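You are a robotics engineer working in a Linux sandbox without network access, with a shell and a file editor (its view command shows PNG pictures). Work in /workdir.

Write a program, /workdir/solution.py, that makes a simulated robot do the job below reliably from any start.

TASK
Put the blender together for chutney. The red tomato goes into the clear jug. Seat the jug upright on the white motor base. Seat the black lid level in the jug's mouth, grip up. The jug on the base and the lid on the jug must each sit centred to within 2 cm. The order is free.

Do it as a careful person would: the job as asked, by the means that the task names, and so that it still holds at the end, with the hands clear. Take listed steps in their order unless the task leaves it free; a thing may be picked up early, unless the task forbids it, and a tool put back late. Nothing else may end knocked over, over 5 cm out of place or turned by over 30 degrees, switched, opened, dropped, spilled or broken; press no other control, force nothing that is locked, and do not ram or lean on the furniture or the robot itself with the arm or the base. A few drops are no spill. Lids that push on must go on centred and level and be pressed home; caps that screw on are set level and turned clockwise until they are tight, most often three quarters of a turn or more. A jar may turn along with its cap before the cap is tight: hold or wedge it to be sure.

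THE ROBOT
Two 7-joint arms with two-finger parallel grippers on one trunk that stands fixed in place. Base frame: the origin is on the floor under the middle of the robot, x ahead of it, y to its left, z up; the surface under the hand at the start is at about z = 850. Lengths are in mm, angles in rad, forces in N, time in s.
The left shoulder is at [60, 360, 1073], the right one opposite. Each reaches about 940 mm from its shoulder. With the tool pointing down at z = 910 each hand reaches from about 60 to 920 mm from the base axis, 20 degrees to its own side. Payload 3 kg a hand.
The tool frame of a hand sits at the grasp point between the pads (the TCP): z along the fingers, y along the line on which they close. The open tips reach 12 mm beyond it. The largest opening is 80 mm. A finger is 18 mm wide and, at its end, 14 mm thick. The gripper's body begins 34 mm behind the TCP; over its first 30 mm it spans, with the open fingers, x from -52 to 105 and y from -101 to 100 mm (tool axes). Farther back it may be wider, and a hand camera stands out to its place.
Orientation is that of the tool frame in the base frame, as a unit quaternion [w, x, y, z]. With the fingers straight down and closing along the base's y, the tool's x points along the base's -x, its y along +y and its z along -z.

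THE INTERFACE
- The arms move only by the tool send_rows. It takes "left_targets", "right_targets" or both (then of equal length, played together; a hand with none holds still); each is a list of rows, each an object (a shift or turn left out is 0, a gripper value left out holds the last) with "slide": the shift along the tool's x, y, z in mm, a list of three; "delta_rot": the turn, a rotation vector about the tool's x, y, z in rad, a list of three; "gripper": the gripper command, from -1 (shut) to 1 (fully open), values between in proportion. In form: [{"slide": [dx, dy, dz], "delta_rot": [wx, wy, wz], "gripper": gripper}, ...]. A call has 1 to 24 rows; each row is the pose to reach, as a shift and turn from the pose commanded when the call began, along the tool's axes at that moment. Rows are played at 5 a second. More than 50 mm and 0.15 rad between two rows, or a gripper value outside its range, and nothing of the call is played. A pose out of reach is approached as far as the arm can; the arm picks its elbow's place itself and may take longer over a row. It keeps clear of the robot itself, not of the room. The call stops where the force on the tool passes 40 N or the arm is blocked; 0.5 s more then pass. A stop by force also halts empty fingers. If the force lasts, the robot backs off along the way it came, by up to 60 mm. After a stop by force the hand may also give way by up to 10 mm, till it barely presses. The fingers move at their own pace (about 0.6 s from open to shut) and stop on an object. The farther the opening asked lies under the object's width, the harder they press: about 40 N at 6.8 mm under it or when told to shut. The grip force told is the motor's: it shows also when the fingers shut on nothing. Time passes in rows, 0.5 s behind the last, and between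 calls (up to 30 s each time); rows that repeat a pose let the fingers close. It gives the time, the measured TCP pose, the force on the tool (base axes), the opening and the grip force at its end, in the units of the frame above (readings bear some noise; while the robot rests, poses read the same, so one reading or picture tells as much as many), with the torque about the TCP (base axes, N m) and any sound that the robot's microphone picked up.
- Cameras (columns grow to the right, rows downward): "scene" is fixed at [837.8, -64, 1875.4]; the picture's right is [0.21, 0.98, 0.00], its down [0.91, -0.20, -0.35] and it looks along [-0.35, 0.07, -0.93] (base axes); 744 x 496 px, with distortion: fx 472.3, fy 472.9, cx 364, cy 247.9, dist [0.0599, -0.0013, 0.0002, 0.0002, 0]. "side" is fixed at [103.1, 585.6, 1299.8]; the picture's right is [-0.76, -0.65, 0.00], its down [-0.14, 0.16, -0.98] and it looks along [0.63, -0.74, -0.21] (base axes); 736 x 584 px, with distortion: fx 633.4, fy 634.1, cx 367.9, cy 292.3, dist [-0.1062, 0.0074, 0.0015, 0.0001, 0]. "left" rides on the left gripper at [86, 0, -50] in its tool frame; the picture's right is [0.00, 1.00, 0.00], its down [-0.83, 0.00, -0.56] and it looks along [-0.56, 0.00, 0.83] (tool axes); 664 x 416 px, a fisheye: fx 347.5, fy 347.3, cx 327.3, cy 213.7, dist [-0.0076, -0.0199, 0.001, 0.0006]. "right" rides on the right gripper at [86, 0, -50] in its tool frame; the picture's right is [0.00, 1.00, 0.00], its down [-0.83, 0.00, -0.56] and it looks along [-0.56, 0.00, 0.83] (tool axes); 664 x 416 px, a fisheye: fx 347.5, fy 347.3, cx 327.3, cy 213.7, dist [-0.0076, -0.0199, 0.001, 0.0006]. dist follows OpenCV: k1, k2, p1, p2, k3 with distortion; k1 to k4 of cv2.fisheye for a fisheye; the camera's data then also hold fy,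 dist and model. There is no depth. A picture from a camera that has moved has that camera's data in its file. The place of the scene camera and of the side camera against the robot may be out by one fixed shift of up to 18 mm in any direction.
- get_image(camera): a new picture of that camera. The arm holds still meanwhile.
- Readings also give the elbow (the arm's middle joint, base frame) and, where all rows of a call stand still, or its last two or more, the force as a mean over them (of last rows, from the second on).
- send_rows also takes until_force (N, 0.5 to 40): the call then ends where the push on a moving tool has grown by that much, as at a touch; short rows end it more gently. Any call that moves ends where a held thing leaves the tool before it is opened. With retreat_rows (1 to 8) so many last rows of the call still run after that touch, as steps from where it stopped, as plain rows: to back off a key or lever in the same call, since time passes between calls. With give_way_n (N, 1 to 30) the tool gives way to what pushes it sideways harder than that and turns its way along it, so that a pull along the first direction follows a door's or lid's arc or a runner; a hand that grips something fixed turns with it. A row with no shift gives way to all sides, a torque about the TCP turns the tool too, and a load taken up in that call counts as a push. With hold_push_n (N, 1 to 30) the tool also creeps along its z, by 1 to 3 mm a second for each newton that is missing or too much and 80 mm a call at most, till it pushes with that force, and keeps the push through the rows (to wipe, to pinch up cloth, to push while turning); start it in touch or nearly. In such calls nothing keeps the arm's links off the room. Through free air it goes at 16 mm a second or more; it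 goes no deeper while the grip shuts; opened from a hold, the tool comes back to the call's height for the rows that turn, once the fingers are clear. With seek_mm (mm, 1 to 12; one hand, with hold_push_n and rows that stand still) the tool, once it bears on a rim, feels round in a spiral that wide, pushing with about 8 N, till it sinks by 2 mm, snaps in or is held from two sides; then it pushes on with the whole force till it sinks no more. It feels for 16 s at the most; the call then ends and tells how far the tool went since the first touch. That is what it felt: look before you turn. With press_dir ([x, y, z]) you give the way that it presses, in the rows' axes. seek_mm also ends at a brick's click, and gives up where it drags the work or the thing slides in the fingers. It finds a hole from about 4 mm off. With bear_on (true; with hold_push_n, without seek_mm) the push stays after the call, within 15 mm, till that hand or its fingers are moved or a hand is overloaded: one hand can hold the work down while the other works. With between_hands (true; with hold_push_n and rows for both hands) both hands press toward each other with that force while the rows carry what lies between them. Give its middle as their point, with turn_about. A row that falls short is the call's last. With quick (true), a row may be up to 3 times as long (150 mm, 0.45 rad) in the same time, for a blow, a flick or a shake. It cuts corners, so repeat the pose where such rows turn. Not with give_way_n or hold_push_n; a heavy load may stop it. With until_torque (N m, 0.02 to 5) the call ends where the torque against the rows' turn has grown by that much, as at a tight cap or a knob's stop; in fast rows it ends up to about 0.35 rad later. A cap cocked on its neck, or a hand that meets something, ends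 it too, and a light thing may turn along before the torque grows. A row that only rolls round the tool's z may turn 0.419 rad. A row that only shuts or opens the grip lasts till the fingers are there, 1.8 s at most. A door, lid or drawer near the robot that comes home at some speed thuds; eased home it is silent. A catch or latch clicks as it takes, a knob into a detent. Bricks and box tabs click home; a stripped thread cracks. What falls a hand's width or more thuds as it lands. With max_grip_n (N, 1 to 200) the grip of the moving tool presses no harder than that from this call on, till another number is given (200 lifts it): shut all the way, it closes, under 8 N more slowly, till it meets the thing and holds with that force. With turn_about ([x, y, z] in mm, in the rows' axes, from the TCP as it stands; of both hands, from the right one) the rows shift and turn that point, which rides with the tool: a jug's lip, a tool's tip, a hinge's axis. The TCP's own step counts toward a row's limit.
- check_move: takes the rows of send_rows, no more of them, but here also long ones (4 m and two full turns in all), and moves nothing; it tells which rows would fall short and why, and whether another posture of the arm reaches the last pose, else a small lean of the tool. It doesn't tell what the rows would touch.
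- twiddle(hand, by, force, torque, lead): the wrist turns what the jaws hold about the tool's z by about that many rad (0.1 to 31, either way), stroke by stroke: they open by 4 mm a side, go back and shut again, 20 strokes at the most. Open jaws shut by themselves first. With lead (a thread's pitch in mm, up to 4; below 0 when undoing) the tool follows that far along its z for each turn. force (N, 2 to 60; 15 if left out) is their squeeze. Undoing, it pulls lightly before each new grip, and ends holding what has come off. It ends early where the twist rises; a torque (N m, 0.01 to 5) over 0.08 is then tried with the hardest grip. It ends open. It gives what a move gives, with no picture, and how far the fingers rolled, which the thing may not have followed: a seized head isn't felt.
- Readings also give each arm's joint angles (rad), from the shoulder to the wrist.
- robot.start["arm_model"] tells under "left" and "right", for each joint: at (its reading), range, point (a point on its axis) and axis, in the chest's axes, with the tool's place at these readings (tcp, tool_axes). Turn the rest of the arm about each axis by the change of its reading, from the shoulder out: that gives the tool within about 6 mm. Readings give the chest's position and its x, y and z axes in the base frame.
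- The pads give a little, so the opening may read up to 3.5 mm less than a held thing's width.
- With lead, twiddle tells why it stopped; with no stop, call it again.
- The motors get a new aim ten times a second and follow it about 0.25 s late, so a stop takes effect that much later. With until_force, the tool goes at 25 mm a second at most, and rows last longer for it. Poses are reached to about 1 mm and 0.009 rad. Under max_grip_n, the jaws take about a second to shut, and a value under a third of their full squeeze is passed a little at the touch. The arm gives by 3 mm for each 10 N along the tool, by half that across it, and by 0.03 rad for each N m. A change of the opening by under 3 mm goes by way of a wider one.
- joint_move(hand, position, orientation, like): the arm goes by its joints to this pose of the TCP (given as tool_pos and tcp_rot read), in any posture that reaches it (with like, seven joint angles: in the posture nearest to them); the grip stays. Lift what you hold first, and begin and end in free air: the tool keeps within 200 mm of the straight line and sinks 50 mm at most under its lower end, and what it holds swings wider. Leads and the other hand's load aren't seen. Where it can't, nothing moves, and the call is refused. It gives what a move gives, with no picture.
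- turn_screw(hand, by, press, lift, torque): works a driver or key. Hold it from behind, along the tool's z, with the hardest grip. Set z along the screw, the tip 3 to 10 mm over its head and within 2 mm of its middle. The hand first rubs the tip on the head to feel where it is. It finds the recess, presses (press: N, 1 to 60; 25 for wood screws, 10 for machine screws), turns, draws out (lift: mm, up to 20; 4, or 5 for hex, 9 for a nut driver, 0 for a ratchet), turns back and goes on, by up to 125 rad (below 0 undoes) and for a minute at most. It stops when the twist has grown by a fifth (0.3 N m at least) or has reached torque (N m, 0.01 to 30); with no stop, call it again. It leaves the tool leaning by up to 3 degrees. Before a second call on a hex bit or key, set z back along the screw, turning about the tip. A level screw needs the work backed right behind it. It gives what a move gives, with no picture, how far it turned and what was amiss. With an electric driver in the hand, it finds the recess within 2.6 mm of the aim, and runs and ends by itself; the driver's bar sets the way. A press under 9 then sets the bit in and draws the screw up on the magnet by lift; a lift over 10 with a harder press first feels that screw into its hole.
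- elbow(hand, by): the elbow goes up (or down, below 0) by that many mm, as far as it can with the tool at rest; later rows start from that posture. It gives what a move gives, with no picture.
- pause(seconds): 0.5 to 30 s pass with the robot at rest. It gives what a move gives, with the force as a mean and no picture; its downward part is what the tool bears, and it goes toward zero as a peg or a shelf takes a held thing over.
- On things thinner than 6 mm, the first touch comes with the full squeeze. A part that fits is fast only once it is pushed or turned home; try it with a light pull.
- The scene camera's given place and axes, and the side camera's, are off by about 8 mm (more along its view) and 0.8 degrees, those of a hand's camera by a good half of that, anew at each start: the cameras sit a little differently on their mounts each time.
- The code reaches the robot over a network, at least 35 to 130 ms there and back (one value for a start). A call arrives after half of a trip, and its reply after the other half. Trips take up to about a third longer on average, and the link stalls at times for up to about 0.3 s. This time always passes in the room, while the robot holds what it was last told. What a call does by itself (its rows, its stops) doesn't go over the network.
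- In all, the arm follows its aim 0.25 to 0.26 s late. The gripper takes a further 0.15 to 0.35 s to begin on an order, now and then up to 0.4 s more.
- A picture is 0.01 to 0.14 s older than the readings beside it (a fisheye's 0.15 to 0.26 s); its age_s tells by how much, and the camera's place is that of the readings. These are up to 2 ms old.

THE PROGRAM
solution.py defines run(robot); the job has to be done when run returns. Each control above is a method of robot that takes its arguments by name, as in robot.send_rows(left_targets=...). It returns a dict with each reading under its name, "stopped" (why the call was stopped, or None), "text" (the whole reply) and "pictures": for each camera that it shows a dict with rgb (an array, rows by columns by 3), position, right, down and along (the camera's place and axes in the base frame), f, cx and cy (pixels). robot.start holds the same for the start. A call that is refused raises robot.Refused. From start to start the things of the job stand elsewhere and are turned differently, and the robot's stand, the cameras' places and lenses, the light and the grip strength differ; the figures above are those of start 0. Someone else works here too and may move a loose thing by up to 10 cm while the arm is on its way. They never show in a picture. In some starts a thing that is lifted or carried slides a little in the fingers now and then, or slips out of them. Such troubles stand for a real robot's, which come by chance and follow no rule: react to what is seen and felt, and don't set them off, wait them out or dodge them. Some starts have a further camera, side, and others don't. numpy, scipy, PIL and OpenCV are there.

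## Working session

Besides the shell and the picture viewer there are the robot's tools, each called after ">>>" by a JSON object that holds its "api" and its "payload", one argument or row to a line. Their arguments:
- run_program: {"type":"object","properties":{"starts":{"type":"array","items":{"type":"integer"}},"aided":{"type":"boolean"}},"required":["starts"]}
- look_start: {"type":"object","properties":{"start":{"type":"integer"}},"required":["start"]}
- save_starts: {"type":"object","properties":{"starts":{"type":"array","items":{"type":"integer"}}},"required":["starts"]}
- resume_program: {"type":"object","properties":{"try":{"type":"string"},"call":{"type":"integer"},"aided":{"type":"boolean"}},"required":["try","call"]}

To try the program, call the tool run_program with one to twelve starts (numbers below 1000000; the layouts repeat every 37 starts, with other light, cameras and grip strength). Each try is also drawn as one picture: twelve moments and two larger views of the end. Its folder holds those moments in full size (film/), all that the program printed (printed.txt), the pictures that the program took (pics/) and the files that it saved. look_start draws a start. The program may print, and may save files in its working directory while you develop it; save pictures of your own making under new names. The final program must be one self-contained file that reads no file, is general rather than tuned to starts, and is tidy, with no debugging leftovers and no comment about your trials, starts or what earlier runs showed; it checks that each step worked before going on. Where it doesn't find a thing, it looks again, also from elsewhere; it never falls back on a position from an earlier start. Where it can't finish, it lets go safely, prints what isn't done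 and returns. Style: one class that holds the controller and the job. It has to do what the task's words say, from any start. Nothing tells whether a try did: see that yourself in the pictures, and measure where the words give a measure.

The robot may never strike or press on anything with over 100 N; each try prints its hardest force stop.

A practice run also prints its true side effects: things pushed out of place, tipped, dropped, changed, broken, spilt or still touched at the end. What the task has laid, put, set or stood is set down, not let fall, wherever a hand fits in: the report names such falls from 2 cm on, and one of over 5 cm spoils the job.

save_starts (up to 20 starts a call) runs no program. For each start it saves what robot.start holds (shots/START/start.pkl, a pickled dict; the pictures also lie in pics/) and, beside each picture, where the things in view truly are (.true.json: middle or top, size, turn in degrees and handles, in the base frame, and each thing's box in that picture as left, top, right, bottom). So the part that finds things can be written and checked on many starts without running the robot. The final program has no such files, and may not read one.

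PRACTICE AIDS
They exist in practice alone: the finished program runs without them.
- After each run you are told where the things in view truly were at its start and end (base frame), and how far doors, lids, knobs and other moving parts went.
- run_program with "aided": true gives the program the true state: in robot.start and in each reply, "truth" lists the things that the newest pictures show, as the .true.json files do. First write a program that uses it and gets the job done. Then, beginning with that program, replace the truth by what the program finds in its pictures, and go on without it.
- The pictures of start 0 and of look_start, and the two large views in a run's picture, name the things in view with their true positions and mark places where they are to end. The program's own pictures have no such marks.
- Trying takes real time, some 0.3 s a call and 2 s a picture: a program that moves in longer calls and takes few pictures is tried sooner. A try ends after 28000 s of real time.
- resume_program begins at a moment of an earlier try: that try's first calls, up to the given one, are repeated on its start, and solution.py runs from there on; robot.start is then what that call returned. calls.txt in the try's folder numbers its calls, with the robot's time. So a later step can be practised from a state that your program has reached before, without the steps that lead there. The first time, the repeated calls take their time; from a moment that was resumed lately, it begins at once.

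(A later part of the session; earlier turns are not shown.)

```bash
                for view, found in fits:
                    if better := fused(belief, name, view, found):
                        belief = better
                        used.append(dict(found, camera=view["camera"]))
                guesses.append((sum(found["match"] for found in used), foot, belief, used))
        _, foot, belief, used = max(guesses, key=lambda guess: guess[0])
        sure = len(used) > 1 and (name not in STEPS or any(found["camera"] in HANDS for found in used))
        if sure:
            self.keep(name, belief, used[0]["axes"])
        return foot, sure

    def inspect(self, target, tried):
        """Looks at a point from above with a hand's camera, from a side not yet tried."""
        yaw, lean, distance = grid(np.arange(0, 360, 30) * DEG, np.arange(5, 81, 15) * DEG, [320, 400, 480])
        sight = tool_axes(make_pose(target, yaw, lean)) @ (HAND_EYE + np.outer(distance, HAND_SIGHT))[..., None]
        costs = (lean / DEG - 35) ** 2 / 700 + (distance - 320) / 100 + 3 * shunning(yaw, tried)
        for hand in HANDS:
            if self.pose(hand)[1] * self.shoulder(hand)[1] < 0 or abs(target[1] - self.shoulder(hand)[1]) > 400:
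                self.park(hand)
        hand = self.visit(HANDS, make_pose(target - sight[..., 0], yaw, lean), costs)
        tried.append(self.pose(hand)[3])
        self.views.append(self.look(hand))
        return self.views[-1]

    def examine(self, name):
        """Looks closely, from two sides if need be, whether a thing is where it is thought to be."""
        middle, tried = self.things[name]["at"] + 0.7 * COLUMNS[name][0][2] * Z, []
        return any(self.track(name, self.inspect(middle, tried)) for _ in range(2))

    def search(self, name):
        """Searches the counter for a thing, looking again from elsewhere; tells whether it was found."""
        tried = []
        for look in range(2 if name in BYSTANDERS else LOOKS):
            hint, sure = self.find(name, self.views[-6:])
            if sure and (not raised(self.things[name]["at"]) or self.examine(name)):
                return True
            if look == 0:
                for hand in HANDS:
                    self.park(hand)
                self.views += [self.look(camera) for camera in self.cameras]
            elif name not in BYSTANDERS:
                across = self.shoulder(HANDS[look // 2 % 2]) * [0, 0.6, 0] + [680, 0, COUNTER]
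                with suppress(RuntimeError):
                    self.inspect(hint if look % 2 else across, tried)
        return False

    def survey(self):
        """Makes sure of each thing whose place is in doubt."""
        for name in THINGS:
            if name in self.doubted:
                found = name in self.things and self.examine(name) or self.search(name)
                require(found or name in BYSTANDERS, f"the {name} is nowhere to be seen standing")
                self.doubted.remove(name)
E
cat > p6_job.py <<'E'

    # ------------------------------------------------------------ handling

    def seat(self, name):
        """Where a thing's underside is to rest."""
        support = self.things[STEPS[name]["support"]]
        return support["at"] + STEPS[name]["height"] * support["axes"][:, 2]

    def seated(self, name):
        """Whether a thing was last seen centred and level on its seat."""
        if name in self.doubted or STEPS[name]["support"] not in self.things:
            return False
        miss = (self.things[name]["at"] - self.seat(name)) * [1, 1, 0.7]
        return np.linalg.norm(miss) < STEPS[name]["play"] and righting(self.things[name]["axes"]).magnitude() < 3 * DEG

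    def load(self):
        """The held thing's place and axes, by how it last hung in the fingers."""
        point, tool = self.frame(self.held["hand"])
        return point + tool @ self.held["at"], tool @ self.held["axes"]

    def hang(self, foot, axes):
        point, tool = self.frame(self.held["hand"])
        self.held.update(at=(foot - point) @ tool, axes=tool.T @ axes)

    def watch(self):
        """Looks how the held jug or lid now hangs in the fingers; gives its place and axes."""
        name, hand = self.held["name"], self.held["hand"]
        if name != "tomato":
            view, parts = self.look(hand, past_load=False), OUTLINES[name] + HANDLES.get(name, [])
            self.true_up(view)
            spin = 0.08 if name in HANDLES else 1e-3
            foot, axes = hunt(view, parts, *self.load(), self.frame(hand)[0], (3, 3, 4, 0.08, 0.08, spin))
            found = fit(view, parts, foot, axes, (4, 4, 4, 0.03, 0.03, spin))
            if found["match"] > MATCHES[name] + 0.1:
                self.hang(found["at"], found["axes"])
        return self.load()

    def hover(self, place):
        """Brings the held thing upright, with its underside at this place."""
        hand = self.held["hand"]
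        for _ in range(4):
            (foot, axes), (point, tool) = self.watch(), self.frame(hand)
            fix = righting(axes if self.held["name"] != "tomato" else UPRIGHT)
            if np.linalg.norm(foot - place) < 1.5 and fix.magnitude() < 1 * DEG:
                break
            self.move(hand, pose_of(place + fix.apply(point - foot), fix.as_matrix() @ tool), 10)

    def pick(self, name, plan):
        """Follows a plan down to a thing, keeping an eye on it, then grips it and lifts it a little."""
        hand, step, planned = plan["hand"], STEPS[name], self.things[name]["at"]
        _, above, grasp = plan["route"][:3]

        def drift():
            require(self.sight(name, hand), f"the {name} is no longer where it was")
            shift = self.things[name]["at"] - planned
            require(np.linalg.norm(shift) < 25, f"the {name} has moved")
            return shift

        self.swing(plan)
        self.grip(hand, step["opening"])
        shift = drift()
        self.move(hand, shifted(above, shift))
        self.move(hand, shifted(grasp, shift + (65 if name == "tomato" else 42) * Z))
        shift = drift()
        self.move(hand, shifted(self.pose(hand), (grasp[:3] + shift - self.pose(hand)[:3]) * [1, 1, 0]))
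        if self.feel(hand, shifted(grasp, shift)):
            require(self.pose(hand)[2] < grasp[2] + shift[2] + 10, f"the fingers landed on the {name}")
            self.lift(hand, 1)
        require(np.linalg.norm(drift() - shift) < 7, f"the {name} has moved")
        self.grip(hand, 0, step["squeeze"])
        self.tried[name].append(grasp[3])
        self.held = dict(name=name, hand=hand, origin=self.things[name]["at"], way_back=[self.pose(hand)])
        self.hang(self.things[name]["at"], self.things[name]["axes"])
        require(self.holding(), f"the fingers missed the {name}")
        self.lift(hand, 30, 8)
        self.hover(self.held["origin"] + 30 * Z)

    def follow_support(self, name):
        """Looks for the held thing's support with one camera after another; tells how far it has moved."""
        support, before, views = STEPS[name]["support"], self.seat(name), []
        if not raised(self.things[support]["at"]):
            for camera in sorted(self.cameras, key=lambda camera: camera != self.held["hand"]):
                views.append(self.look(camera))
                if self.track(support, views[-1]):
                    break
            else:
                self.find(support, views)
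        return self.seat(name) - before

    def carry(self, name, hand):
        """Carries the held thing over its seat, stopping short of it to see that it is still there."""
        for _ in range(3):
            plan = self.plan_step(hand, name, *self.load(), self.pose(hand)[None], np.zeros(1))
            require(plan, f"no free way for the {name}")
            _, lifted, over, _ = plan["route"]
            short = over + (lifted - over) * 135 / max(135, np.linalg.norm((lifted - over)[:3]))
            for pose in (lifted, short):
                self.move(hand, pose, 25)
                self.held["way_back"].append(pose)
            shift = self.follow_support(name)
            if np.linalg.norm(shift) < 20:
                break
        self.move(hand, shifted(over, shift), 25)
        self.held["way_back"].append(self.pose(hand))

    def put_in(self, hand):
        """Lowers the tomato into the jug until the gripper's body rests on the rim."""
        require(self.sight("jug", hand), "the jug is no longer where it was")
        jug, pose = self.things["jug"]["at"], self.pose(hand)
        mouth = make_pose(jug + (JUG_HEIGHT - finger_depth(pose[4])) * Z, *pose[3:])
        self.move(hand, at_height(mouth, pose[2]), 12)
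        self.move(hand, shifted(mouth, 72 * Z), 12)
        touched = self.feel(hand, shifted(mouth, -10 * Z), 4)
        require(touched and self.pose(hand)[2] < mouth[2] + 10, "the tomato did not go into the jug's mouth")
        self.lift(hand, 2)
        require(self.sight("jug", hand) and np.linalg.norm(self.things["jug"]["at"] - jug) < 20, "the jug has moved")

    def lower(self, place, press):
        """Sets the held thing down at a place; tells how far above it the thing has come to rest."""
        hand = self.held["hand"]
        self.hover(place + HOVER * Z)
        require(self.feel(hand, shifted(self.pose(hand), -(HOVER + 10) * Z), 2), "nothing is there to set it on")
        self.bear(hand, press)
        return self.watch()[0][2] - place[2]

    def set_home(self, name, hand):
        """Seats the held jug or lid, trying all round the aim while it rides on the edge."""
        for offset in [np.zeros(3), *6 * heading(np.array([0, 3, 1, 4, 2, 5]) * 60 * DEG)]:
            home = self.lower(self.seat(name) + offset, STEPS[name]["press"]) < 4.5
            self.bear(hand, 1)
            if home:
                return
            self.lift(hand, HOVER - 6)
        raise RuntimeError(f"the {name} would not go home")

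    def release(self):
        """Opens the fingers and notes where the held thing, and what is in it, should now be."""
        name, hand, (foot, axes) = self.held["name"], self.held["hand"], self.load()
        if self.holding():
            in_jug = name == "tomato" and np.linalg.norm((foot - self.seat(name))[:2]) < WALL_RADIUS
            self.expect(name, self.seat(name) if in_jug else foot, axes)
            if name == "jug":
                self.expect("tomato", self.seat("tomato"), UPRIGHT)
        self.held = None
        self.grip(hand, min(STEPS[name]["opening"], self.opening(hand) + (12 if name == "tomato" else 36)))

    def withdraw(self, hand):
        """Lifts an empty hand straight up over everything and draws it toward its shoulder."""
        pose, ceiling = self.pose(hand), self.ceiling()
        if pose[2] < ceiling + 60:
            with suppress(RuntimeError):
                self.move(hand, at_height(pose, max(pose[2], ceiling + 32)), 20)
            self.move(hand, at_height(shifted(pose, 0.15 * (self.shoulder(hand) - pose[:3])), ceiling + 80))
        if self.opening(hand) < 78:
            self.grip(hand, 80)

    def put_back(self):
        """Returns the held thing along the way it came and sets it down."""
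        hand, (grasp, *way) = self.held["hand"], self.held["way_back"]
        with suppress(RuntimeError):
            if way:
                self.move(hand, at_height(self.pose(hand), way[-1][2]), 12)
            for pose in way[::-1]:
                self.move(hand, pose, 25)
            self.move(hand, shifted(grasp, 40 * Z), 25)
            self.hover(self.held["origin"] + HOVER * Z)
        with suppress(RuntimeError):
            if self.feel(hand, shifted(self.pose(hand), (COUNTER - 10 - self.load()[0][2]) * Z)):
                self.bear(hand, 1)

    # ------------------------------------------------------------ the job

    def assemble(self, name):
        """Does one step, and leaves what it has touched in doubt until that has been looked at."""
        plan = self.choose(name)
        hand = plan["hand"]
        self.park(HANDS[1 - HANDS.index(hand)])
        self.views = []
        self.doubted |= {name} | ({"tomato"} if name == "jug" else set())
        self.pick(name, plan)
        self.carry(name, hand)
        try:
            if name == "tomato":
                self.put_in(hand)
            else:
                self.set_home(name, hand)
        except RuntimeError:
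            self.doubted.add(STEPS[name]["support"])
            raise
        self.release()
        self.withdraw(hand)

    def recover(self):
        """Gets both hands empty and clear after a setback."""
        if self.held:
            if self.holding():
                self.put_back()
            self.release()
        for hand in HANDS:
            with suppress(RuntimeError):
                self.withdraw(hand)

    def undone(self):
        return [name for name in STEPS if not self.seated(name)]

    def run(self):
        for _ in range(ROUNDS):
            try:
                self.survey()
                if not self.undone():
                    break
                self.assemble(self.undone()[0])
            except RuntimeError as setback:
                print(f"Setback: {setback}.")
                self.recover()
        for hand in HANDS:
            with suppress(RuntimeError):
                self.park(hand)
        for name in self.undone():
            print(f"Not done: the {name} is not seen in its place with the {STEPS[name]['support']}.")
        if not self.undone():
            print("The blender is put together.")


def run(robot):
    BlenderJob(robot).run()
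E
python - <<'E'
s=open('/workdir/dev/p3_vis.py').read()
s=s.replace('''def body_parts(name, raised):
    return [FOOT_IN_COLLAR, GLASS] if name == "jug" and raised else OUTLINES[name]
''','''def raised(foot):
    """Whether a thing at this place stands on something other than the counter."""
    return foot[2] > COUNTER + 10


def body_parts(name, foot):
    return [FOOT_IN_COLLAR, GLASS] if name == "jug" and raised(foot) else OUTLINES[name]
''')
s=s.replace('''    raised = foot[2] > COUNTER + 10
    state[slot] = [*foot[:2], foot[2] if raised else COUNTER]''','''    state[slot] = [*foot[:2], foot[2] if raised(foot) else COUNTER]''')
s=s.replace('8 if raised else 0.4','8 if raised(foot) else 0.4').replace('0.015 * (state[place][2] > COUNTER + 10)','0.015 * raised(state[place])')
open('/workdir/dev/p3_vis.py','w').write(s)
E
cat > p7_log.py <<'E'


# ---- development logging (not part of the final program)
import pickle, time, functools
np.set_printoptions(suppress=True, linewidth=220, precision=1)
LOG = open('log.txt', 'w'); PICS = []; TRUTH = {}; NCALL = [0]
def log(*a): print(*a, file=LOG); LOG.flush()
def true_pose(name):
    T = TRUTH
    try:
        if name == 'tomato': return np.array(T['tomato']['centre']) - 26 * Z, Z
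        if name == 'jug':
            a, b = np.array(T['blender jug_top']['top']), np.array(T["blender jug's rim_top"]['top']); u = unit(b - a); return a - 22 * u, u
        if name == 'lid': return np.array(T['blender lid']['centre']) - 19 * Z, None
        if name == 'base': return np.array(T["blender's base_top"]['top']) - 150 * Z, Z
    except KeyError: pass
def err(name, at, axes):
    t = true_pose(name); s = f'{at} tilt{axes[:2, 2] / DEG}'
    if t: s += f' ERR {at - t[0]}' + (f' {(axes[:2, 2] - t[1][:2]) / DEG}' if t[1] is not None else f" truetilt {TRUTH['blender lid']['tilt']}")
    return s
_fit = fit; LAST = {}
def fit(*a):
    LAST['f'] = _fit(*a); return LAST['f']
class Logged(BlenderJob):
    def call(s, name, **a):
        NCALL[0] += 1
        r = super().call(name, **a)
        for t in r.get('truth', []): TRUTH[t['name'] + ('_top' if 'top' in t else '')] = t
        if name == 'get_image':
            c = a['camera']; PICS.append(dict(cam=c, pic=r['pictures'][c], truth=dict(TRUTH), read={k: v for k, v in s.reading.items() if k not in ('pictures', 'truth', 'text', 'arm_model')}, belief=s.belief, held=s.held and dict(s.held), things={k: dict(v) for k, v in s.things.items()}))
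            log(f'    #{NCALL[0]} pic {len(PICS) - 1} {c}')
        else:
            h = a.get('hand') or ('left' if 'left_targets' in a else 'right' if 'right_targets' in a else s.held['hand'])
            p = s.pose(h); heard = r.get('heard') or r.get('sound') or ''
            log(f"    #{NCALL[0]} {name[:5]}{'F' if 'until_force' in a else ''} {h[0]} t{r['clock']:.0f} {p[:3]} {p[3:] / DEG} F{r[h + '_contact_force']} op{r[h + '_opening']} {(r['stopped'] or '')[:90]} {heard}")
        return r
    def track(s, name, view):
        ok = super().track(name, view); t = s.things[name]
        log(f"  track {name} {view['camera']} {ok} m{LAST['f']['match']:.2f}", err(name, t['at'], t['axes']) if ok else ''); return ok
    def find(s, name, views):
        t0 = time.time(); r = super().find(name, views)
        log(f"  find {name} {len(views)} views {r} {time.time() - t0:.1f}s", err(name, s.things[name]['at'], s.things[name]['axes']) if r[1] else ''); return r
    def watch(s):
        r = super().watch()
        if s.held['name'] != 'tomato': log(f"  watch m{LAST['f']['match']:.2f}", err(s.held['name'], *r))
        return r
    def choose(s, name):
        t0 = time.time(); p = super().choose(name); r = p['route']
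        log(f"PLAN {name} {p['hand']} cost {p['cost']:.1f} {r[2, 3:] / DEG} -> {r[-1, 3:] / DEG} {time.time() - t0:.1f}s"); return p
    def recover(s):
        import sys; log('SETBACK', sys.exc_info()[1]); super().recover()
def run(robot):
    for t in robot.start.get('truth', []): TRUTH[t['name'] + ('_top' if 'top' in t else '')] = t
    j = Logged(robot); log('cameras', j.cameras)
    try: j.run()
    finally:
        log('END t', j.reading['clock'], j.undone()); pickle.dump(PICS, open('pics.pkl', 'wb'))
E
cat > build.sh <<'E'
#!/bin/bash
cd /workdir/dev; cat p1_head.py p2_geo.py p3_vis.py p4_ctl.py p5_see.py p6_job.py > clean.py
if [ "$1" = log ]; then cat clean.py p7_log.py > ../solution.py; else cp clean.py ../solution.py; fi
python -m pyflakes clean.py 2>/dev/null; python -c "import ast;ast.parse(open('/workdir/solution.py').read())"; wc -l ../solution.py
E
chmod +x build.sh; ./build.sh log
cat > t20.py <<'E'
import sys,pickle,time,multiprocessing as mp
from clean import *
from tr import truth
np.set_printoptions(suppress=True,linewidth=200,precision=1)
class R: pass
def work(i):
    r=R(); r.start=pickle.load(open(f'/workdir/shots/{i}/start.pkl','rb'))
    if 'noside' in sys.argv: r.start['pictures'].pop('side',None)
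    j=BlenderJob(r); s=f'{i}: '
    for n in THINGS:
        if not j.find(n,j.views)[1]: s+=f'MISS {n} '
    if not all(n in j.things for n in THINGS[:4]): return s
    if 'noplan' in sys.argv: return s
    for n in STEPS:
        t=time.time()
        try: p=j.choose(n)
        except RuntimeError: s+=f'| {n} NONE '; continue
        ro=p['route']; s+=f"| {n} {p['hand'][0]} c{p['cost']:.1f} {ro[2,3:5]/DEG} {ro[-1,3:5]/DEG} up{ro[4,2]-ro[5,2]:.0f} {time.time()-t:.1f}s "
        if n=='jug': j.expect('jug',j.seat('jug'),turn(Z,ro[-1,3]-ro[2,3])@j.things['jug']['axes'])
    return s
if __name__=='__main__':
    cv2.setNumThreads(1)
    with mp.Pool(2) as p:
        for s in p.imap(work,[int(a) for a in sys.argv[1:] if a.isdigit()]): print(s,flush=True)
E
export OMP_NUM_THREADS=1; time python t20.py 0 1 2 3 18 27
```

```text
1154 ../solution.py
0: | tomato l c0.4 [195.   0.] [195.   0.] up90 0.9s | jug r c0.5 [330.  15.] [330.  15.] up30 0.4s | lid r c1.8 [300.  35.] [340.  35.] up37 0.3s 
1: | tomato l c0.6 [270.  15.] [250.   0.] up90 1.3s | jug r c1.8 [330.  35.] [330.  35.] up30 0.2s | lid r c3.3 [330.  49.] [350.  49.] up37 0.2s 
2: | tomato l c0.2 [225.   0.] [225.   0.] up90 3.3s | jug r c1.0 [330.  25.] [330.  25.] up30 0.3s | lid r c1.9 [345.  35.] [365.  35.] up37 0.2s 
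3: | tomato l c0.2 [120.   0.] [120.   0.] up90 2.9s | jug r c0.6 [330.  15.] [330.  15.] up30 0.3s | lid r c1.8 [300.  35.] [340.  35.] up37 0.3s 
18: | tomato r c0.9 [165.   0.] [145.   0.] up90 3.3s | jug r c0.2 [315.   0.] [315.   0.] up30 1.7s | lid r c4.5 [150.  15.] [150.  15.] up37 2.6s 
27: | tomato r c0.5 [165.  15.] [165.   0.] up90 4.3s | jug r c0.1 [300.   0.] [300.   0.] up30 2.2s | lid r c8.5 [105.   0.] [105.   0.] up37 3.5s 
real	0m39.906s
user	1m15.108s
sys	0m1.172s
```

```bash
cd /workdir; wc -l dev/p[1-7]*.py solution.py; tail -8 solution.py; grep -n "truth" dev/clean.py
```

```text
    91 dev/p1_head.py
   136 dev/p2_geo.py
   203 dev/p3_vis.py
   275 dev/p4_ctl.py
   166 dev/p5_see.py
   226 dev/p6_job.py
    57 dev/p7_log.py
  1154 solution.py
  2308 total
    def recover(s):
        import sys; log('SETBACK', sys.exc_info()[1]); super().recover()
def run(robot):
    for t in robot.start.get('truth', []): TRUTH[t['name'] + ('_top' if 'top' in t else '')] = t
    j = Logged(robot); log('cameras', j.cameras)
    try: j.run()
    finally:
        log('END t', j.reading['clock'], j.undone()); pickle.dump(PICS, open('pics.pkl', 'wb'))
```

>>> {"api": "run_program", "payload": {
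  "starts": [1,4],
  "aided": true
}}

```text
start 1: the program ran to its end; ended at 216 s after 119 calls; force stops 0; side effects: none; picture: runs/016_start1/film.png
truly, at the start (base frame, mm): tomato middle [784.0, 233.0, 876.0]; blender jug top [623.0, 91.0, 872.0], turned 0.0 degrees; blender jug middle [648.0, 91.0, 953.0], turned 0.0 degrees; blender's base top [903.0, -245.0, 1000.0], turned 21.0 degrees; blender lid middle [683.0, -227.0, 869.0], turned 86.0 degrees; blender jug's rim top [623.0, 91.0, 1055.0], turned 90.0 degrees; blender speed dial middle [817.0, -279.0, 935.0], turned to 0.0 degrees (shut 0.0, open 120.0); blender drive middle [903.0, -245.0, 996.0], turned to -0.0 degrees (shut 0.0, open 180.0)
truly, at the end (base frame, mm): tomato middle [902.0, -243.0, 1048.0]; blender jug top [904.0, -245.0, 1022.0], turned -43.0 degrees; blender jug middle [922.0, -262.0, 1103.0], turned -43.0 degrees; blender's base top [903.0, -245.0, 1000.0], turned 21.0 degrees; blender lid middle [904.0, -247.0, 1212.0], turned 107.0 degrees; blender jug's rim top [904.0, -245.0, 1205.0], turned 47.0 degrees
truly, parts that move: blender speed dial turns from 0 (shut) to 120 (open) degrees: 0 at the start, 0 to 0 on the way, 0 at the end; blender drive turns from 0 (shut) to 180 (open) degrees: -0 at the start, -0 to -0 on the way, 0 at the end; kettle lid turns from 0 (shut) to 82 (open) degrees: -0 at the start, -0 to -0 on the way, -0 at the end; kettle switch turns from 0 (shut) to 14 (open) degrees: 0 at the start, 0 to 0 on the way, 0 at the end; timer dial turns from 0 (shut) to 355 (open) degrees: 0 at the start, 0 to 0 on the way, 0 at the end; kitchen scale tare button slides from 0 (shut) to 2 (open) mm: -0 at the start,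 -0 to -0 on the way, -0 at the end
The blender is put together.

start 4: the program ran to its end; ended at 163 s after 85 calls; force stops 0; side effects: none; picture: runs/016_start4/film.png
truly, at the start (base frame, mm): tomato middle [670.0, 230.0, 876.0]; blender jug top [617.0, -5.0, 872.0], turned 0.0 degrees; blender jug middle [642.0, -5.0, 953.0], turned 0.0 degrees; blender's base top [881.0, -206.0, 1000.0], turned -30.0 degrees; blender lid middle [571.0, -261.0, 869.0], turned 62.0 degrees; blender jug's rim top [617.0, -5.0, 1055.0], turned 90.0 degrees
truly, at the end (base frame, mm): tomato middle [884.0, -202.0, 1048.0]; blender jug top [881.0, -205.0, 1022.0], turned -4.0 degrees; blender jug middle [906.0, -207.0, 1103.0], turned -4.0 degrees; blender's base top [881.0, -206.0, 1000.0], turned -30.0 degrees; blender lid middle [664.0, -262.0, 869.0], turned 64.0 degrees; blender jug's rim top [881.0, -206.0, 1205.0], turned 86.0 degrees
truly, parts that move: kettle lid turns from 0 (shut) to 82 (open) degrees: -0 at the start, -0 to -0 on the way, -0 at the end; kitchen scale tare button slides from 0 (shut) to 2 (open) mm: -0 at the start, -0 to -0 on the way, -0 at the end; kettle switch turns from 0 (shut) to 14 (open) degrees: 0 at the start, 0 to 0 on the way, 0 at the end; timer dial turns from 0 (shut) to 355 (open) degrees: 0 at the start, 0 to 0 on the way, 0 at the end; blender speed dial turns from 0 (shut) to 120 (open) degrees: 0 at the start, 0 to 0 on the way, 0 at the end; blender drive turns from 0 (shut) to 180 (open) degrees: -6.2 at the start, -6.2 to -6.2 on the way, -6.2 at the end
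Setback: the lid is no longer where it was.
Setback: no free way through the air.
Setback: no free way through the air.
Setback: no free way through the air.
Setback: no free way through the air.
Setback: no free way through the air.
Setback: no free way through the air.
Setback: no free way through the air.
Setback: no free way through the air.
Setback: no free way through the air.
Not done: the lid is not seen in its place with the jug.
```

```bash
cd /workdir; cut -c1-190 runs/016_start1/log.txt | grep -v " pic "
```

```text
cameras ['scene', 'right', 'left', 'side']
  find base 4 views (array([ 904., -244.,  850.]), True) 1.9s [ 906.1 -238.5  850. ] tilt[ 0. -0.] ERR [ 3.1  6.5 -0. ] [ 0. -0.]
  find jug 4 views (array([622.,  92., 850.]), True) 2.2s [623.4  94.7 850.1] tilt[-0.  0.] ERR [0.4 3.7 0.1] [-0.  0.]
  find lid 4 views (array([ 682., -220.,  850.]), True) 0.7s [ 684.9 -222.   849.9] tilt[-0.  0.] ERR [ 1.9  5.  -0.1] truetilt 0
  find tomato 4 views (array([784., 236., 850.]), True) 0.7s [780.7 236.7 850. ] tilt[ 0. -0.] ERR [-3.3  3.7  0. ] [ 0. -0.]
  find kettle 4 views (array([952., 146., 850.]), True) 2.0s [947.5 143.1 850. ] tilt[ 0. -0.]
  find timer 4 views (array([922., 386., 850.]), True) 0.7s [916.  383.9 850.1] tilt[-0.  0.]
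PLAN tomato left cost 0.6 [270.  15.  -0.] -> [250.   0.  -0.] 1.4s
    #1 joint r t12 [ 400.4 -323.9 1319.7] [-179.8    0.     0.1] F[0.0, -0.1, 0.3] op80.1  
    #2 joint l t14 [ 779.   245.2 1149.3] [-90.   15.    0.1] F[-0.9, -0.3, -1.2] op80.0  
    #3 send_ l t16 [ 779.6  246.2 1150. ] [-90.   15.    0.2] F[0.0, -0.2, -0.5] op80.0  
  track base left False m0.00 
  track jug left True m0.59 [624.5  92.5 850. ] tilt[-0.  0.] ERR [1.5 1.5 0. ] [-0.  0.]
  track lid left False m0.00 
  track tomato left True m1.00 [782.6 234.7 850. ] tilt[ 0. -0.] ERR [-1.4  1.7  0. ] [ 0. -0.]
    #5 send_ l t18 [ 782.6  233.  1110.6] [-90.1  15.3  -0.3] F[-0.3, -0.2, -1.0] op80.0  
    #6 send_ l t21 [782.  237.7 945.9] [-90.1  14.6  -0.2] F[0.5, 0.8, -0.3] op80.0  
  track base left False m0.00 
  track jug left False m0.22 
  track lid left False m0.00 
  track tomato left True m0.88 [782.7 234.4 850.1] tilt[-0. -0.] ERR [-1.3  1.4  0.1] [-0. -0.]
    #8 send_ l t23 [783.  234.9 946.5] [-90.1  14.6  -0.2] F[-1.3, -0.7, 0.4] op80.0  
    #9 send_F l t28 [784.1 232.9 881.7] [-90.   15.    0.1] F[0.0, 0.0, 0.2] op80.0  
  track base left False m0.00 
  track jug left False m0.01 
  track lid left False m0.00 
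  track tomato left True m0.57 [782.6 234.1 850.1] tilt[ 0. -0.] ERR [-1.4  1.1  0.1] [ 0. -0.]
    #11 send_ l t33 [783.9 233.  881.7] [-90.   15.1   0.2] F[0.1, -0.1, 1.8] op61.4  
    #12 send_ l t35 [782.9 232.7 911.8] [-90.   15.    0.1] F[0.1, 0.7, -1.1] op61.4  
    #13 send_ l t38 [ 782.4  233.7 1109.4] [-90.   15.1   0.2] F[-0.3, -0.1, 0.0] op61.4  
    #14 send_ l t41 [ 726.9  182.  1112. ] [-97.    9.8   0.2] F[0.7, 0.1, -1.7] op61.4  
  track jug left True m0.73 [624.4  92.9 850. ] tilt[ 0. -0.] ERR [ 1.4  1.9 -0. ] [ 0. -0.]
    #16 send_ l t44 [ 624.4   90.9 1111.4] [-110.    -0.1    0.1] F[-0.1, -0.3, -1.1] op61.4  
  track base left False m0.00 
  track lid left False m0.00 
  track jug left True m0.82 [624.   93.1 850. ] tilt[ 0. -0.] ERR [1.  2.1 0. ] [ 0. -0.]
    #18 send_ l t46 [ 624.3   93.1 1111.6] [-110.    -0.1    0.1] F[0.5, -0.5, -0.2] op61.4  
    #19 send_ l t48 [ 624.2   93.4 1093.8] [-110.    -0.1    0.1] F[-0.1, -0.2, -1.3] op61.4  
    #20 send_F l t53 [ 624.1   92.8 1021.1] [-110.    -0.1    0.1] F[0.5, 0.3, -0.1] op61.4 stopped in row 21 (left hand): the force on the tool changed by as much as was asked; the  
    #21 send_ l t55 [ 624.1   92.8 1023.1] [-110.    -0.1    0.1] F[0.8, -0.3, -0.8] op61.4  
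  track base left False m0.00 
  track lid left False m0.00 
  track jug left True m0.79 [624.1  93.1 850. ] tilt[ 0. -0.] ERR [1.1 2.1 0. ] [ 0. -0.]
    #23 send_ l t57 [ 624.1   92.8 1023.2] [-110.    -0.1    0.1] F[-0.5, -0.5, 0.0] op73.4  thud
    #24 send_ l t59 [ 625.1   93.5 1130.6] [-110.    -0.1    0.1] F[0.9, -0.1, -1.0] op73.4  
    #25 send_ l t62 [ 538.1  131.2 1181.3] [-110.    -0.1    0.1] F[0.0, -0.1, 0.9] op73.4  
    #26 send_ l t63 [ 538.1  131.2 1181.3] [-110.    -0.1    0.1] F[-1.8, -0.6, -0.2] op80.0  
    #27 joint l t65 [ 648.1  134.9 1224.1] [-119.9   34.9   -0. ] F[-0.5, -0.2, -0.7] op80.0  
  track tomato left True m1.00 [620.4  92.  871.9] tilt[-0.1 -0.2] ERR [-0.6  1.  -0.1] [-0.1 -0.2]
PLAN jug right cost 3.2 [15.  35.   2.5] -> [-5.  35.   2.5] 0.3s
    #29 joint l t69 [ 400.1  323.5 1320. ] [179.9  -0.1   0.1] F[-0.3, 0.0, 0.1] op80.0  
    #30 joint r t73 [ 619.5   20.7 1253. ] [15.1 35.1  2.4] F[0.5, 0.7, 0.1] op80.1  
    #31 send_ r t75 [ 619.4   20.6 1253.1] [15.2 35.   2.4] F[-0.4, 0.3, 0.1] op43.9  
  track base right True m1.00 [ 902.9 -243.8  850. ] tilt[-0.  0.] ERR [-0.1  1.2  0. ] [-0.  0.]
  track lid right True m1.00 [ 683.3 -225.8  849.9] tilt[-0. -0.] ERR [ 0.3  1.2 -0.1] truetilt 0
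  track jug right True m0.75 [623.4  91.4 849.9] tilt[ 0. -0.] ERR [ 0.4  0.4 -0.1] [ 0. -0.]
    #33 send_ r t77 [ 641.2   26.7 1220.2] [14.6 35.1  2.4] F[0.8, 0.6, -0.5] op43.9  
    #34 send_ r t79 [ 640.5   26.6 1082. ] [15.1 35.   2.4] F[-0.1, 0.7, 0.3] op43.9  
  track base right False m0.00 
  track lid right True m0.98 [ 683.1 -226.2  849.9] tilt[-0.  0.] ERR [ 0.1  0.8 -0.1] truetilt 0
  track jug right True m0.89 [623.3  91.4 849.9] tilt[ 0. -0.] ERR [ 0.3  0.4 -0.1] [ 0. -0.]
    #36 send_ r t81 [ 640.3   25.9 1082. ] [15.  35.   2.4] F[0.4, 0.5, 0.3] op43.9  
    #37 send_F r t85 [ 642.2   26.  1040.5] [15.  34.9  2.8] F[-0.5, -0.1, 0.1] op43.9  
  track base right False m0.00 
  track lid right True m0.94 [ 683.1 -226.3  849.9] tilt[-0.  0.] ERR [ 0.1  0.7 -0.1] truetilt 0
  track jug right True m0.87 [623.3  91.5 849.9] tilt[ 0. -0.] ERR [ 0.3  0.5 -0.1] [ 0. -0.]
    #39 send_ r t87 [ 642.1   26.1 1040.7] [15.  34.8  3. ] F[-0.6, 0.2, 0.5] op5.3  
    #40 send_ r t90 [ 641.3   24.7 1070.1] [15.  35.1  2.5] F[-0.6, -0.3, -8.4] op5.5  
  watch m0.86 [628.1  69.5 873.3] tilt[-0.7  6. ] ERR [-0.2  0.9  0.1] [-0.1 -0.2]
    #42 send_ r t93 [ 639.3   27.  1071.8] [15.2 36.   8.8] F[-0.2, -0.6, -9.2] op5.6  
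  watch m0.89 [623.6  92.3 881.3] tilt[-0.1 -0.2] ERR [-0.4  0.3  0.3] [-0.1 -0.2]
    #44 send_ r t95 [ 638.7   27.1 1070.8] [15.2 36.   8.8] F[0.2, -0.3, -7.5] op5.6  
  watch m0.88 [623.2  92.2 880.3] tilt[-0.1 -0.2] ERR [0.3 0.2 0.3] [-0.4 -0.2]
    #46 send_ r t98 [ 639.2   26.5 1219.7] [15.2 36.   8.8] F[0.5, -0.6, -8.2] op5.6  
    #47 send_ r t102 [ 795.3 -193.1 1220.1] [-11.1  35.8   8.6] F[-0.3, -0.4, -7.9] op5.6  
  track base right True m1.00 [ 903.1 -244.3  850. ] tilt[-0.  0.] ERR [0.1 0.7 0. ] [-0.  0.]
    #49 send_ r t105 [ 871.5 -302.3 1221.1] [-24.8  35.9   8.9] F[-0.2, 0.4, -8.6] op5.6  
  watch m0.79 [ 900.8 -242.7 1030. ] tilt[-0.  0.] ERR [-0.   0.3  0. ] [-0.3  0. ]
    #51 send_ r t107 [ 874.1 -305.3 1213.1] [-24.8  35.9   8.9] F[-0.3, 0.5, -8.2] op5.6  
  watch m0.79 [ 903.2 -245.4 1021.9] tilt[-0.  0.] ERR [-0.6  0.7 -0.1] [-0.3 -0.3]
    #53 send_F r t110 [ 873.7 -305.  1190.6] [-24.9  36.    9.1] F[-0.1, -0.6, -6.2] op5.6 stopped in row 14 (right hand): the force on the tool changed by as much as was asked; the 
    #54 pause r t112 [ 873.8 -305.1 1190.6] [-24.9  36.    9.1] F[0.0, 0.0, -5.7] op5.6  
    #55 send_ r t113 [ 873.7 -305.3 1190.6] [-24.9  36.    9.1] F[-1.0, 0.5, -3.1] op5.6  
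    #56 pause r t115 [ 873.7 -305.3 1190.5] [-24.9  36.    9.1] F[-0.3, -0.3, -3.5] op5.6  
    #57 send_ r t116 [ 873.7 -305.1 1190.5] [-24.7  36.1   9. ] F[-3.0, -1.2, 1.6] op5.6  
    #58 pause r t118 [ 873.6 -305.  1190.5] [-24.7  36.1   9. ] F[-1.6, -1.0, 1.6] op5.6  
  watch m0.78 [ 903.6 -244.4  999.6] tilt[-0.3 -0.1] ERR [-0.4  0.6 -0.4] [-0.3 -0.1]
    #60 pause r t120 [ 873.6 -305.  1190.5] [-24.7  36.1   9. ] F[-2.2, -1.6, 2.5] op5.6  
    #61 send_ r t122 [ 873.7 -305.3 1190.5] [-24.9  36.1   9. ] F[-0.3, 0.2, 0.0] op41.8  
    #62 send_ r t124 [ 874.5 -304.7 1232.7] [-24.7  36.1   9. ] F[0.1, -0.4, -0.3] op41.8  
    #63 send_ r t127 [ 752.2 -312.5 1286.4] [-25.2  36.3   8.8] F[-0.3, -0.5, 0.1] op41.8  
    #64 send_ r t128 [ 752.2 -312.8 1286.9] [-25.2  36.3   8.8] F[-0.1, 0.2, 0.0] op79.7  
    #65 joint r t130 [ 798.6 -244.2 1354. ] [-0.1 49.8  0. ] F[0.5, 0.8, 0.7] op79.7  
  track jug right True m0.86 [ 903.8 -245.1  999.8] tilt[0.  0.2] ERR [-0.2 -0.1 -0.2] [0.  0.2]
    #67 joint r t132 [ 856.2 -244.3 1293.3] [ 0.  35.2 -0. ] F[-0.6, 0.7, 0.1] op79.7  
  track tomato right True m1.00 [ 901.8 -242.1 1025.4] tilt[-0. -0.] ERR [-0.2  0.9  3.4] [-0. -0.]
PLAN lid right cost 3.2 [345.  42.  -0.] -> [365.  42.  -0.] 0.2s
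    #69 joint r t135 [ 655.9 -218.9 1295.7] [-14.7  41.8   0.1] F[-0.1, -1.0, 1.3] op79.7  
    #70 send_ r t136 [ 656.3 -218.9 1295.3] [-14.7  41.7   0.1] F[-0.3, 0.0, 0.5] op79.7  
  track lid right True m1.00 [ 683.2 -226.3  849.9] tilt[-0.  0.] ERR [ 0.2  0.7 -0.1] truetilt 0
    #72 send_ r t138 [ 682.6 -226.3 1265.8] [-15.3  42.4   0. ] F[0.4, 0.4, -0.2] op79.7  
    #73 send_ r t142 [ 684.  -226.5  927.8] [-14.9  42.   -0.3] F[0.0, -0.5, 0.9] op79.7  
  track lid right True m0.97 [ 683.1 -226.4  849.9] tilt[-0.  0.] ERR [ 0.1  0.6 -0.1] truetilt 0
    #75 send_ r t144 [ 682.2 -226.3  927.8] [-14.9  42.2  -0.4] F[-0.5, 1.1, -0.4] op79.7  
    #76 send_F r t148 [ 680.7 -227.   890.2] [-15.   41.7  -0.1] F[-0.9, -0.1, -0.4] op79.7 stopped in row 15 (right hand): the force on the tool changed by as much as was asked; the 
    #77 send_ r t149 [ 680.6 -227.4  891.6] [-15.   41.7  -0.1] F[0.0, 0.2, 0.9] op79.7  
  track lid right True m0.97 [ 683.2 -226.4  849.8] tilt[-0.  0.] ERR [ 0.2  0.6 -0.2] truetilt 0
    #79 send_ r t152 [ 680.6 -227.4  891.6] [-15.   41.7   0. ] F[0.0, -0.5, -0.1] op49.9  
    #80 send_ r t154 [ 681.4 -228.2  921.1] [-15.   41.7   0. ] F[0.0, 0.1, -0.4] op49.9  
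  watch m1.00 [ 683.7 -228.3  879.5] tilt[0.3 0.4] ERR [-0.3  0.7 -0.5] truetilt 0
    #82 send_ r t156 [ 680.  -226.1  921.5] [-15.   41.9   0.3] F[-0.4, -0.1, -1.2] op49.9  
  watch m1.00 [ 682.8 -226.3  879.8] tilt[0.3 0.3] ERR [-0.2  0.7 -1.2] truetilt 0
    #84 send_ r t161 [ 680.5 -225.5 1272.7] [-15.   42.1   0.4] F[-0.4, -0.2, -1.1] op49.9  
    #85 send_ r t163 [ 767.3 -234.6 1269.8] [-7.1 41.8  0.5] F[0.2, 0.1, -1.1] op49.9  
    #86 send_ r t166 [ 899.8 -245.7 1270.6] [ 4.8 42.1  0.3] F[-0.3, 0.0, -0.8] op49.9  
  watch m1.00 [ 902.7 -244.8 1229.2] tilt[0.  0.3] ERR [ 0.7  1.2 -0.8] truetilt 0
    #88 send_ r t168 [ 900.5 -245.8 1257.5] [ 4.8 41.9  0.6] F[0.2, -1.5, -1.1] op49.9  
  watch m0.98 [ 903.3 -244.5 1216. ] tilt[ 0.5 -0.3] ERR [ 0.3  0.5 -1. ] truetilt 1
    #90 send_F r t172 [ 900.2 -244.9 1234.7] [ 4.9 42.   0.6] F[0.1, 0.2, 0.2] op49.9 stopped in row 14 (right hand): the force on the tool changed by as much as was asked; the 
    #91 pause r t174 [ 900.2 -245.1 1234.7] [ 4.9 42.   0.6] F[-0.8, -0.3, 0.6] op49.9  
    #92 send_ r t175 [ 900.6 -244.9 1234.3] [ 4.7 42.   0.2] F[-0.2, -0.3, 2.8] op49.9  
    #93 pause r t176 [ 900.6 -244.9 1234.3] [ 4.7 42.   0.2] F[-0.5, -0.5, 3.3] op49.9  
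    #94 send_ r t178 [ 900.3 -244.9 1234.2] [ 4.8 42.1  0.3] F[2.1, 0.0, 5.6] op49.9  
    #95 pause r t179 [ 900.2 -244.9 1234.2] [ 4.8 42.1  0.3] F[-0.9, 0.6, 6.0] op49.9  
    #96 send_ r t180 [ 900.3 -244.9 1234.2] [ 4.8 42.1  0.3] F[-0.1, -1.1, 6.1] op49.9  
    #97 pause r t182 [ 900.3 -244.9 1234.2] [ 4.8 42.3  0.2] F[-0.4, -0.2, 7.0] op49.9  
    #98 send_ r t183 [ 900.3 -244.9 1234.2] [ 4.8 42.3  0.2] F[-0.1, -0.2, 8.2] op49.9  
    #99 pause r t185 [ 900.3 -244.8 1234.2] [ 4.8 42.3  0.2] F[0.1, -1.2, 8.0] op49.9  
    #100 send_ r t186 [ 900.2 -244.9 1234.2] [ 4.8 42.5  0.2] F[1.8, -0.1, 10.9] op49.9  
    #101 pause r t188 [ 900.2 -244.8 1234.2] [ 4.8 42.5  0.2] F[1.0, 0.3, 9.8] op49.9  
  watch m0.97 [ 902.7 -244.3 1192.4] tilt[-0.2  0.3] ERR [-0.3  0.7 -0.6] truetilt 0
    #103 pause r t190 [ 900.1 -244.8 1234.2] [ 4.8 42.5  0.2] F[0.8, -0.1, 10.5] op49.9  
    #104 send_ r t191 [ 900.2 -244.8 1234.2] [ 4.8 42.5  0.2] F[0.1, -0.6, 8.1] op49.9  
    #105 pause r t192 [ 900.2 -244.8 1234.2] [ 4.8 42.5  0.2] F[0.0, 0.9, 7.8] op49.9  
    #106 send_ r t194 [ 900.3 -244.8 1234.2] [ 4.8 42.4  0.4] F[0.6, 0.6, 4.3] op49.9  
    #107 pause r t195 [ 900.2 -244.8 1234.2] [ 4.8 42.4  0.4] F[-0.2, -0.3, 4.2] op49.9  
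    #108 send_ r t196 [ 900.6 -244.6 1234.2] [ 4.7 42.4  0.3] F[-1.3, -0.1, 4.1] op49.9  
    #109 pause r t198 [ 900.6 -244.7 1234.2] [ 4.7 42.4  0.3] F[-0.2, -0.1, 4.0] op49.9  
    #110 send_ r t199 [ 901.1 -244.7 1234.1] [ 4.7 42.3  0.3] F[-1.2, -0.1, 2.3] op49.9  
    #111 pause r t201 [ 901.1 -244.7 1234.1] [ 4.7 42.3  0.3] F[-0.8, 0.2, 2.7] op49.9  
    #112 send_ r t202 [ 901.  -244.8 1234.2] [ 4.7 42.3  0.4] F[0.3, 0.6, 2.3] op49.9  
    #113 pause r t204 [ 901.  -244.8 1234.2] [ 4.8 42.3  0.4] F[1.1, -0.6, 1.7] op49.9  
    #114 send_ r t205 [ 901.2 -244.2 1233.1] [ 4.8 41.9  0.7] F[0.3, 0.8, 0.2] op79.8  
    #115 send_ r t207 [ 900.3 -245.7 1264.2] [ 4.9 41.9  0.8] F[0.0, -0.7, -0.2] op79.9  
    #116 send_ r t210 [ 775.4 -260.6 1311.9] [ 4.7 41.8  0.5] F[0.2, 0.0, 0.9] op79.9  
    #117 joint r t211 [ 798.5 -243.6 1420. ] [ 0.3 49.8  0. ] F[0.0, -0.4, -0.4] op79.9  
  track lid right True m0.97 [ 904.5 -246.3 1192.4] tilt[0.  0.3] ERR [ 0.5  0.7 -0.6] truetilt 0
    #119 joint r t216 [ 400.3 -324.1 1319.6] [-180.    -0.1   -0.2] F[-0.9, 0.5, 0.4] op79.9  
END t 215.7 []
```

```bash
cd /workdir; cut -c1-190 runs/016_start4/log.txt | grep -v " pic " | tail -42
```

```text
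    #56 pause r t113 [ 843.8 -259.2 1187.9] [-30.2  25.1   5.8] F[-1.5, -1.1, -5.6] op3.7  
    #57 send_ r t115 [ 843.3 -260.  1187.8] [-30.1  25.2   5.9] F[-2.1, -0.6, -1.3] op3.7  
    #58 pause r t116 [ 843.3 -260.  1187.8] [-30.1  25.2   5.9] F[-0.2, -2.0, -1.3] op3.7  
    #59 send_ r t118 [ 843.5 -260.1 1187.9] [-30.3  25.1   5.8] F[-3.1, -0.9, -0.4] op3.7  
    #60 pause r t119 [ 843.5 -260.1 1187.9] [-30.3  25.1   5.8] F[-2.3, -1.1, 0.1] op3.7  
    #61 send_ r t120 [ 843.5 -260.1 1187.8] [-30.3  25.1   5.8] F[-2.8, -1.3, -0.5] op3.7  
    #62 pause r t122 [ 843.5 -260.1 1187.8] [-30.1  25.1   5.8] F[-1.8, -2.0, -0.2] op3.7  
    #63 send_ r t123 [ 843.6 -260.1 1187.8] [-30.1  25.1   5.8] F[-3.3, -1.4, 1.9] op3.7  
    #64 pause r t125 [ 843.6 -260.1 1187.8] [-30.1  25.1   5.8] F[-2.3, -0.3, 0.2] op3.7  
    #65 send_ r t126 [ 843.6 -260.1 1187.8] [-30.1  25.1   5.8] F[-2.6, -1.5, 0.5] op3.7  
    #66 pause r t128 [ 843.6 -260.1 1187.8] [-30.1  25.1   5.8] F[-1.9, -2.2, 0.9] op3.7  
  watch m0.77 [ 881.4 -205.3 1000.2] tilt[-0.6 -0.4] ERR [0.4 0.7 0.2] [-0.6 -0.4]
    #68 pause r t130 [ 843.6 -260.2 1187.8] [-30.1  25.1   5.8] F[-2.8, -1.7, 1.2] op3.7  
    #69 send_ r t133 [ 843.  -260.4 1186.4] [-30.2  24.8   5.9] F[-1.3, -0.2, -0.7] op39.9  
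    #70 send_ r t135 [ 844.9 -260.2 1233.7] [-30.2  24.8   5.9] F[0.6, 0.4, 1.2] op39.9  
    #71 send_ r t137 [ 725.4 -274.5 1287.9] [-30.2  24.8   5.9] F[-0.3, 0.4, 0.1] op39.9  
    #72 send_ r t139 [ 725.4 -274.6 1288. ] [-30.2  24.8   5.9] F[0.1, -0.1, -0.6] op79.8  
    #73 joint r t141 [ 776.1 -205.3 1354.9] [ 0.  49.8 -0. ] F[0.1, 0.6, -0.4] op79.8  
  track jug right True m0.95 [ 882.4 -205.1 1000.5] tilt[-0. -0.] ERR [ 1.4 -0.2  0.5] [-0.   0.3]
    #75 joint r t142 [ 834.  -205.  1294.4] [-0.  34.9 -0.1] F[0.5, 0.1, 0.8] op79.8  
  track tomato right True m1.00 [ 883.5 -202.  1026. ] tilt[-0.  0.] ERR [-0.5  0.   4. ] [-0.  0.]
PLAN lid right cost 2.6 [315.  42.  -0.] -> [355.  42.  -0.] 0.2s
    #77 joint r t146 [ 551.5 -241.5 1296.4] [-45.1  42.    0. ] F[0.4, -0.1, -0.8] op79.8  
    #78 send_ r t147 [ 551.7 -241.2 1296.3] [-44.9  42.   -0. ] F[0.3, -0.3, 0.7] op79.8  
  track lid right True m0.98 [ 571.6 -260.7  849.9] tilt[ 0. -0.] ERR [ 0.6  0.3 -0.1] truetilt 0
    #80 send_ r t149 [ 571.5 -260.6 1266.9] [-44.9  42.   -0. ] F[-0.1, -0.6, -0.8] op79.8  
    #81 send_ r t153 [ 571.1 -260.6  926. ] [-44.9  42.   -0. ] F[-0.1, 0.4, 0.1] op79.8  
  track lid right False m0.09 
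SETBACK the lid is no longer where it was
    #83 send_ r t158 [ 571.4 -259.1 1239.8] [-44.9  42.   -0. ] F[-0.4, 0.5, -0.2] op79.8  
    #84 send_ r t160 [ 494.1 -276.1 1287.4] [-44.9  42.   -0. ] F[-0.3, 0.6, -0.1] op79.8  
SETBACK no free way through the air
SETBACK no free way through the air
SETBACK no free way through the air
SETBACK no free way through the air
SETBACK no free way through the air
SETBACK no free way through the air
SETBACK no free way through the air
SETBACK no free way through the air
SETBACK no free way through the air
    #85 joint r t163 [ 400.1 -323.6 1319.7] [179.9   0.   -0. ] F[-0.9, -0.5, 0.1] op79.8  
END t 163.2 ['lid']
```

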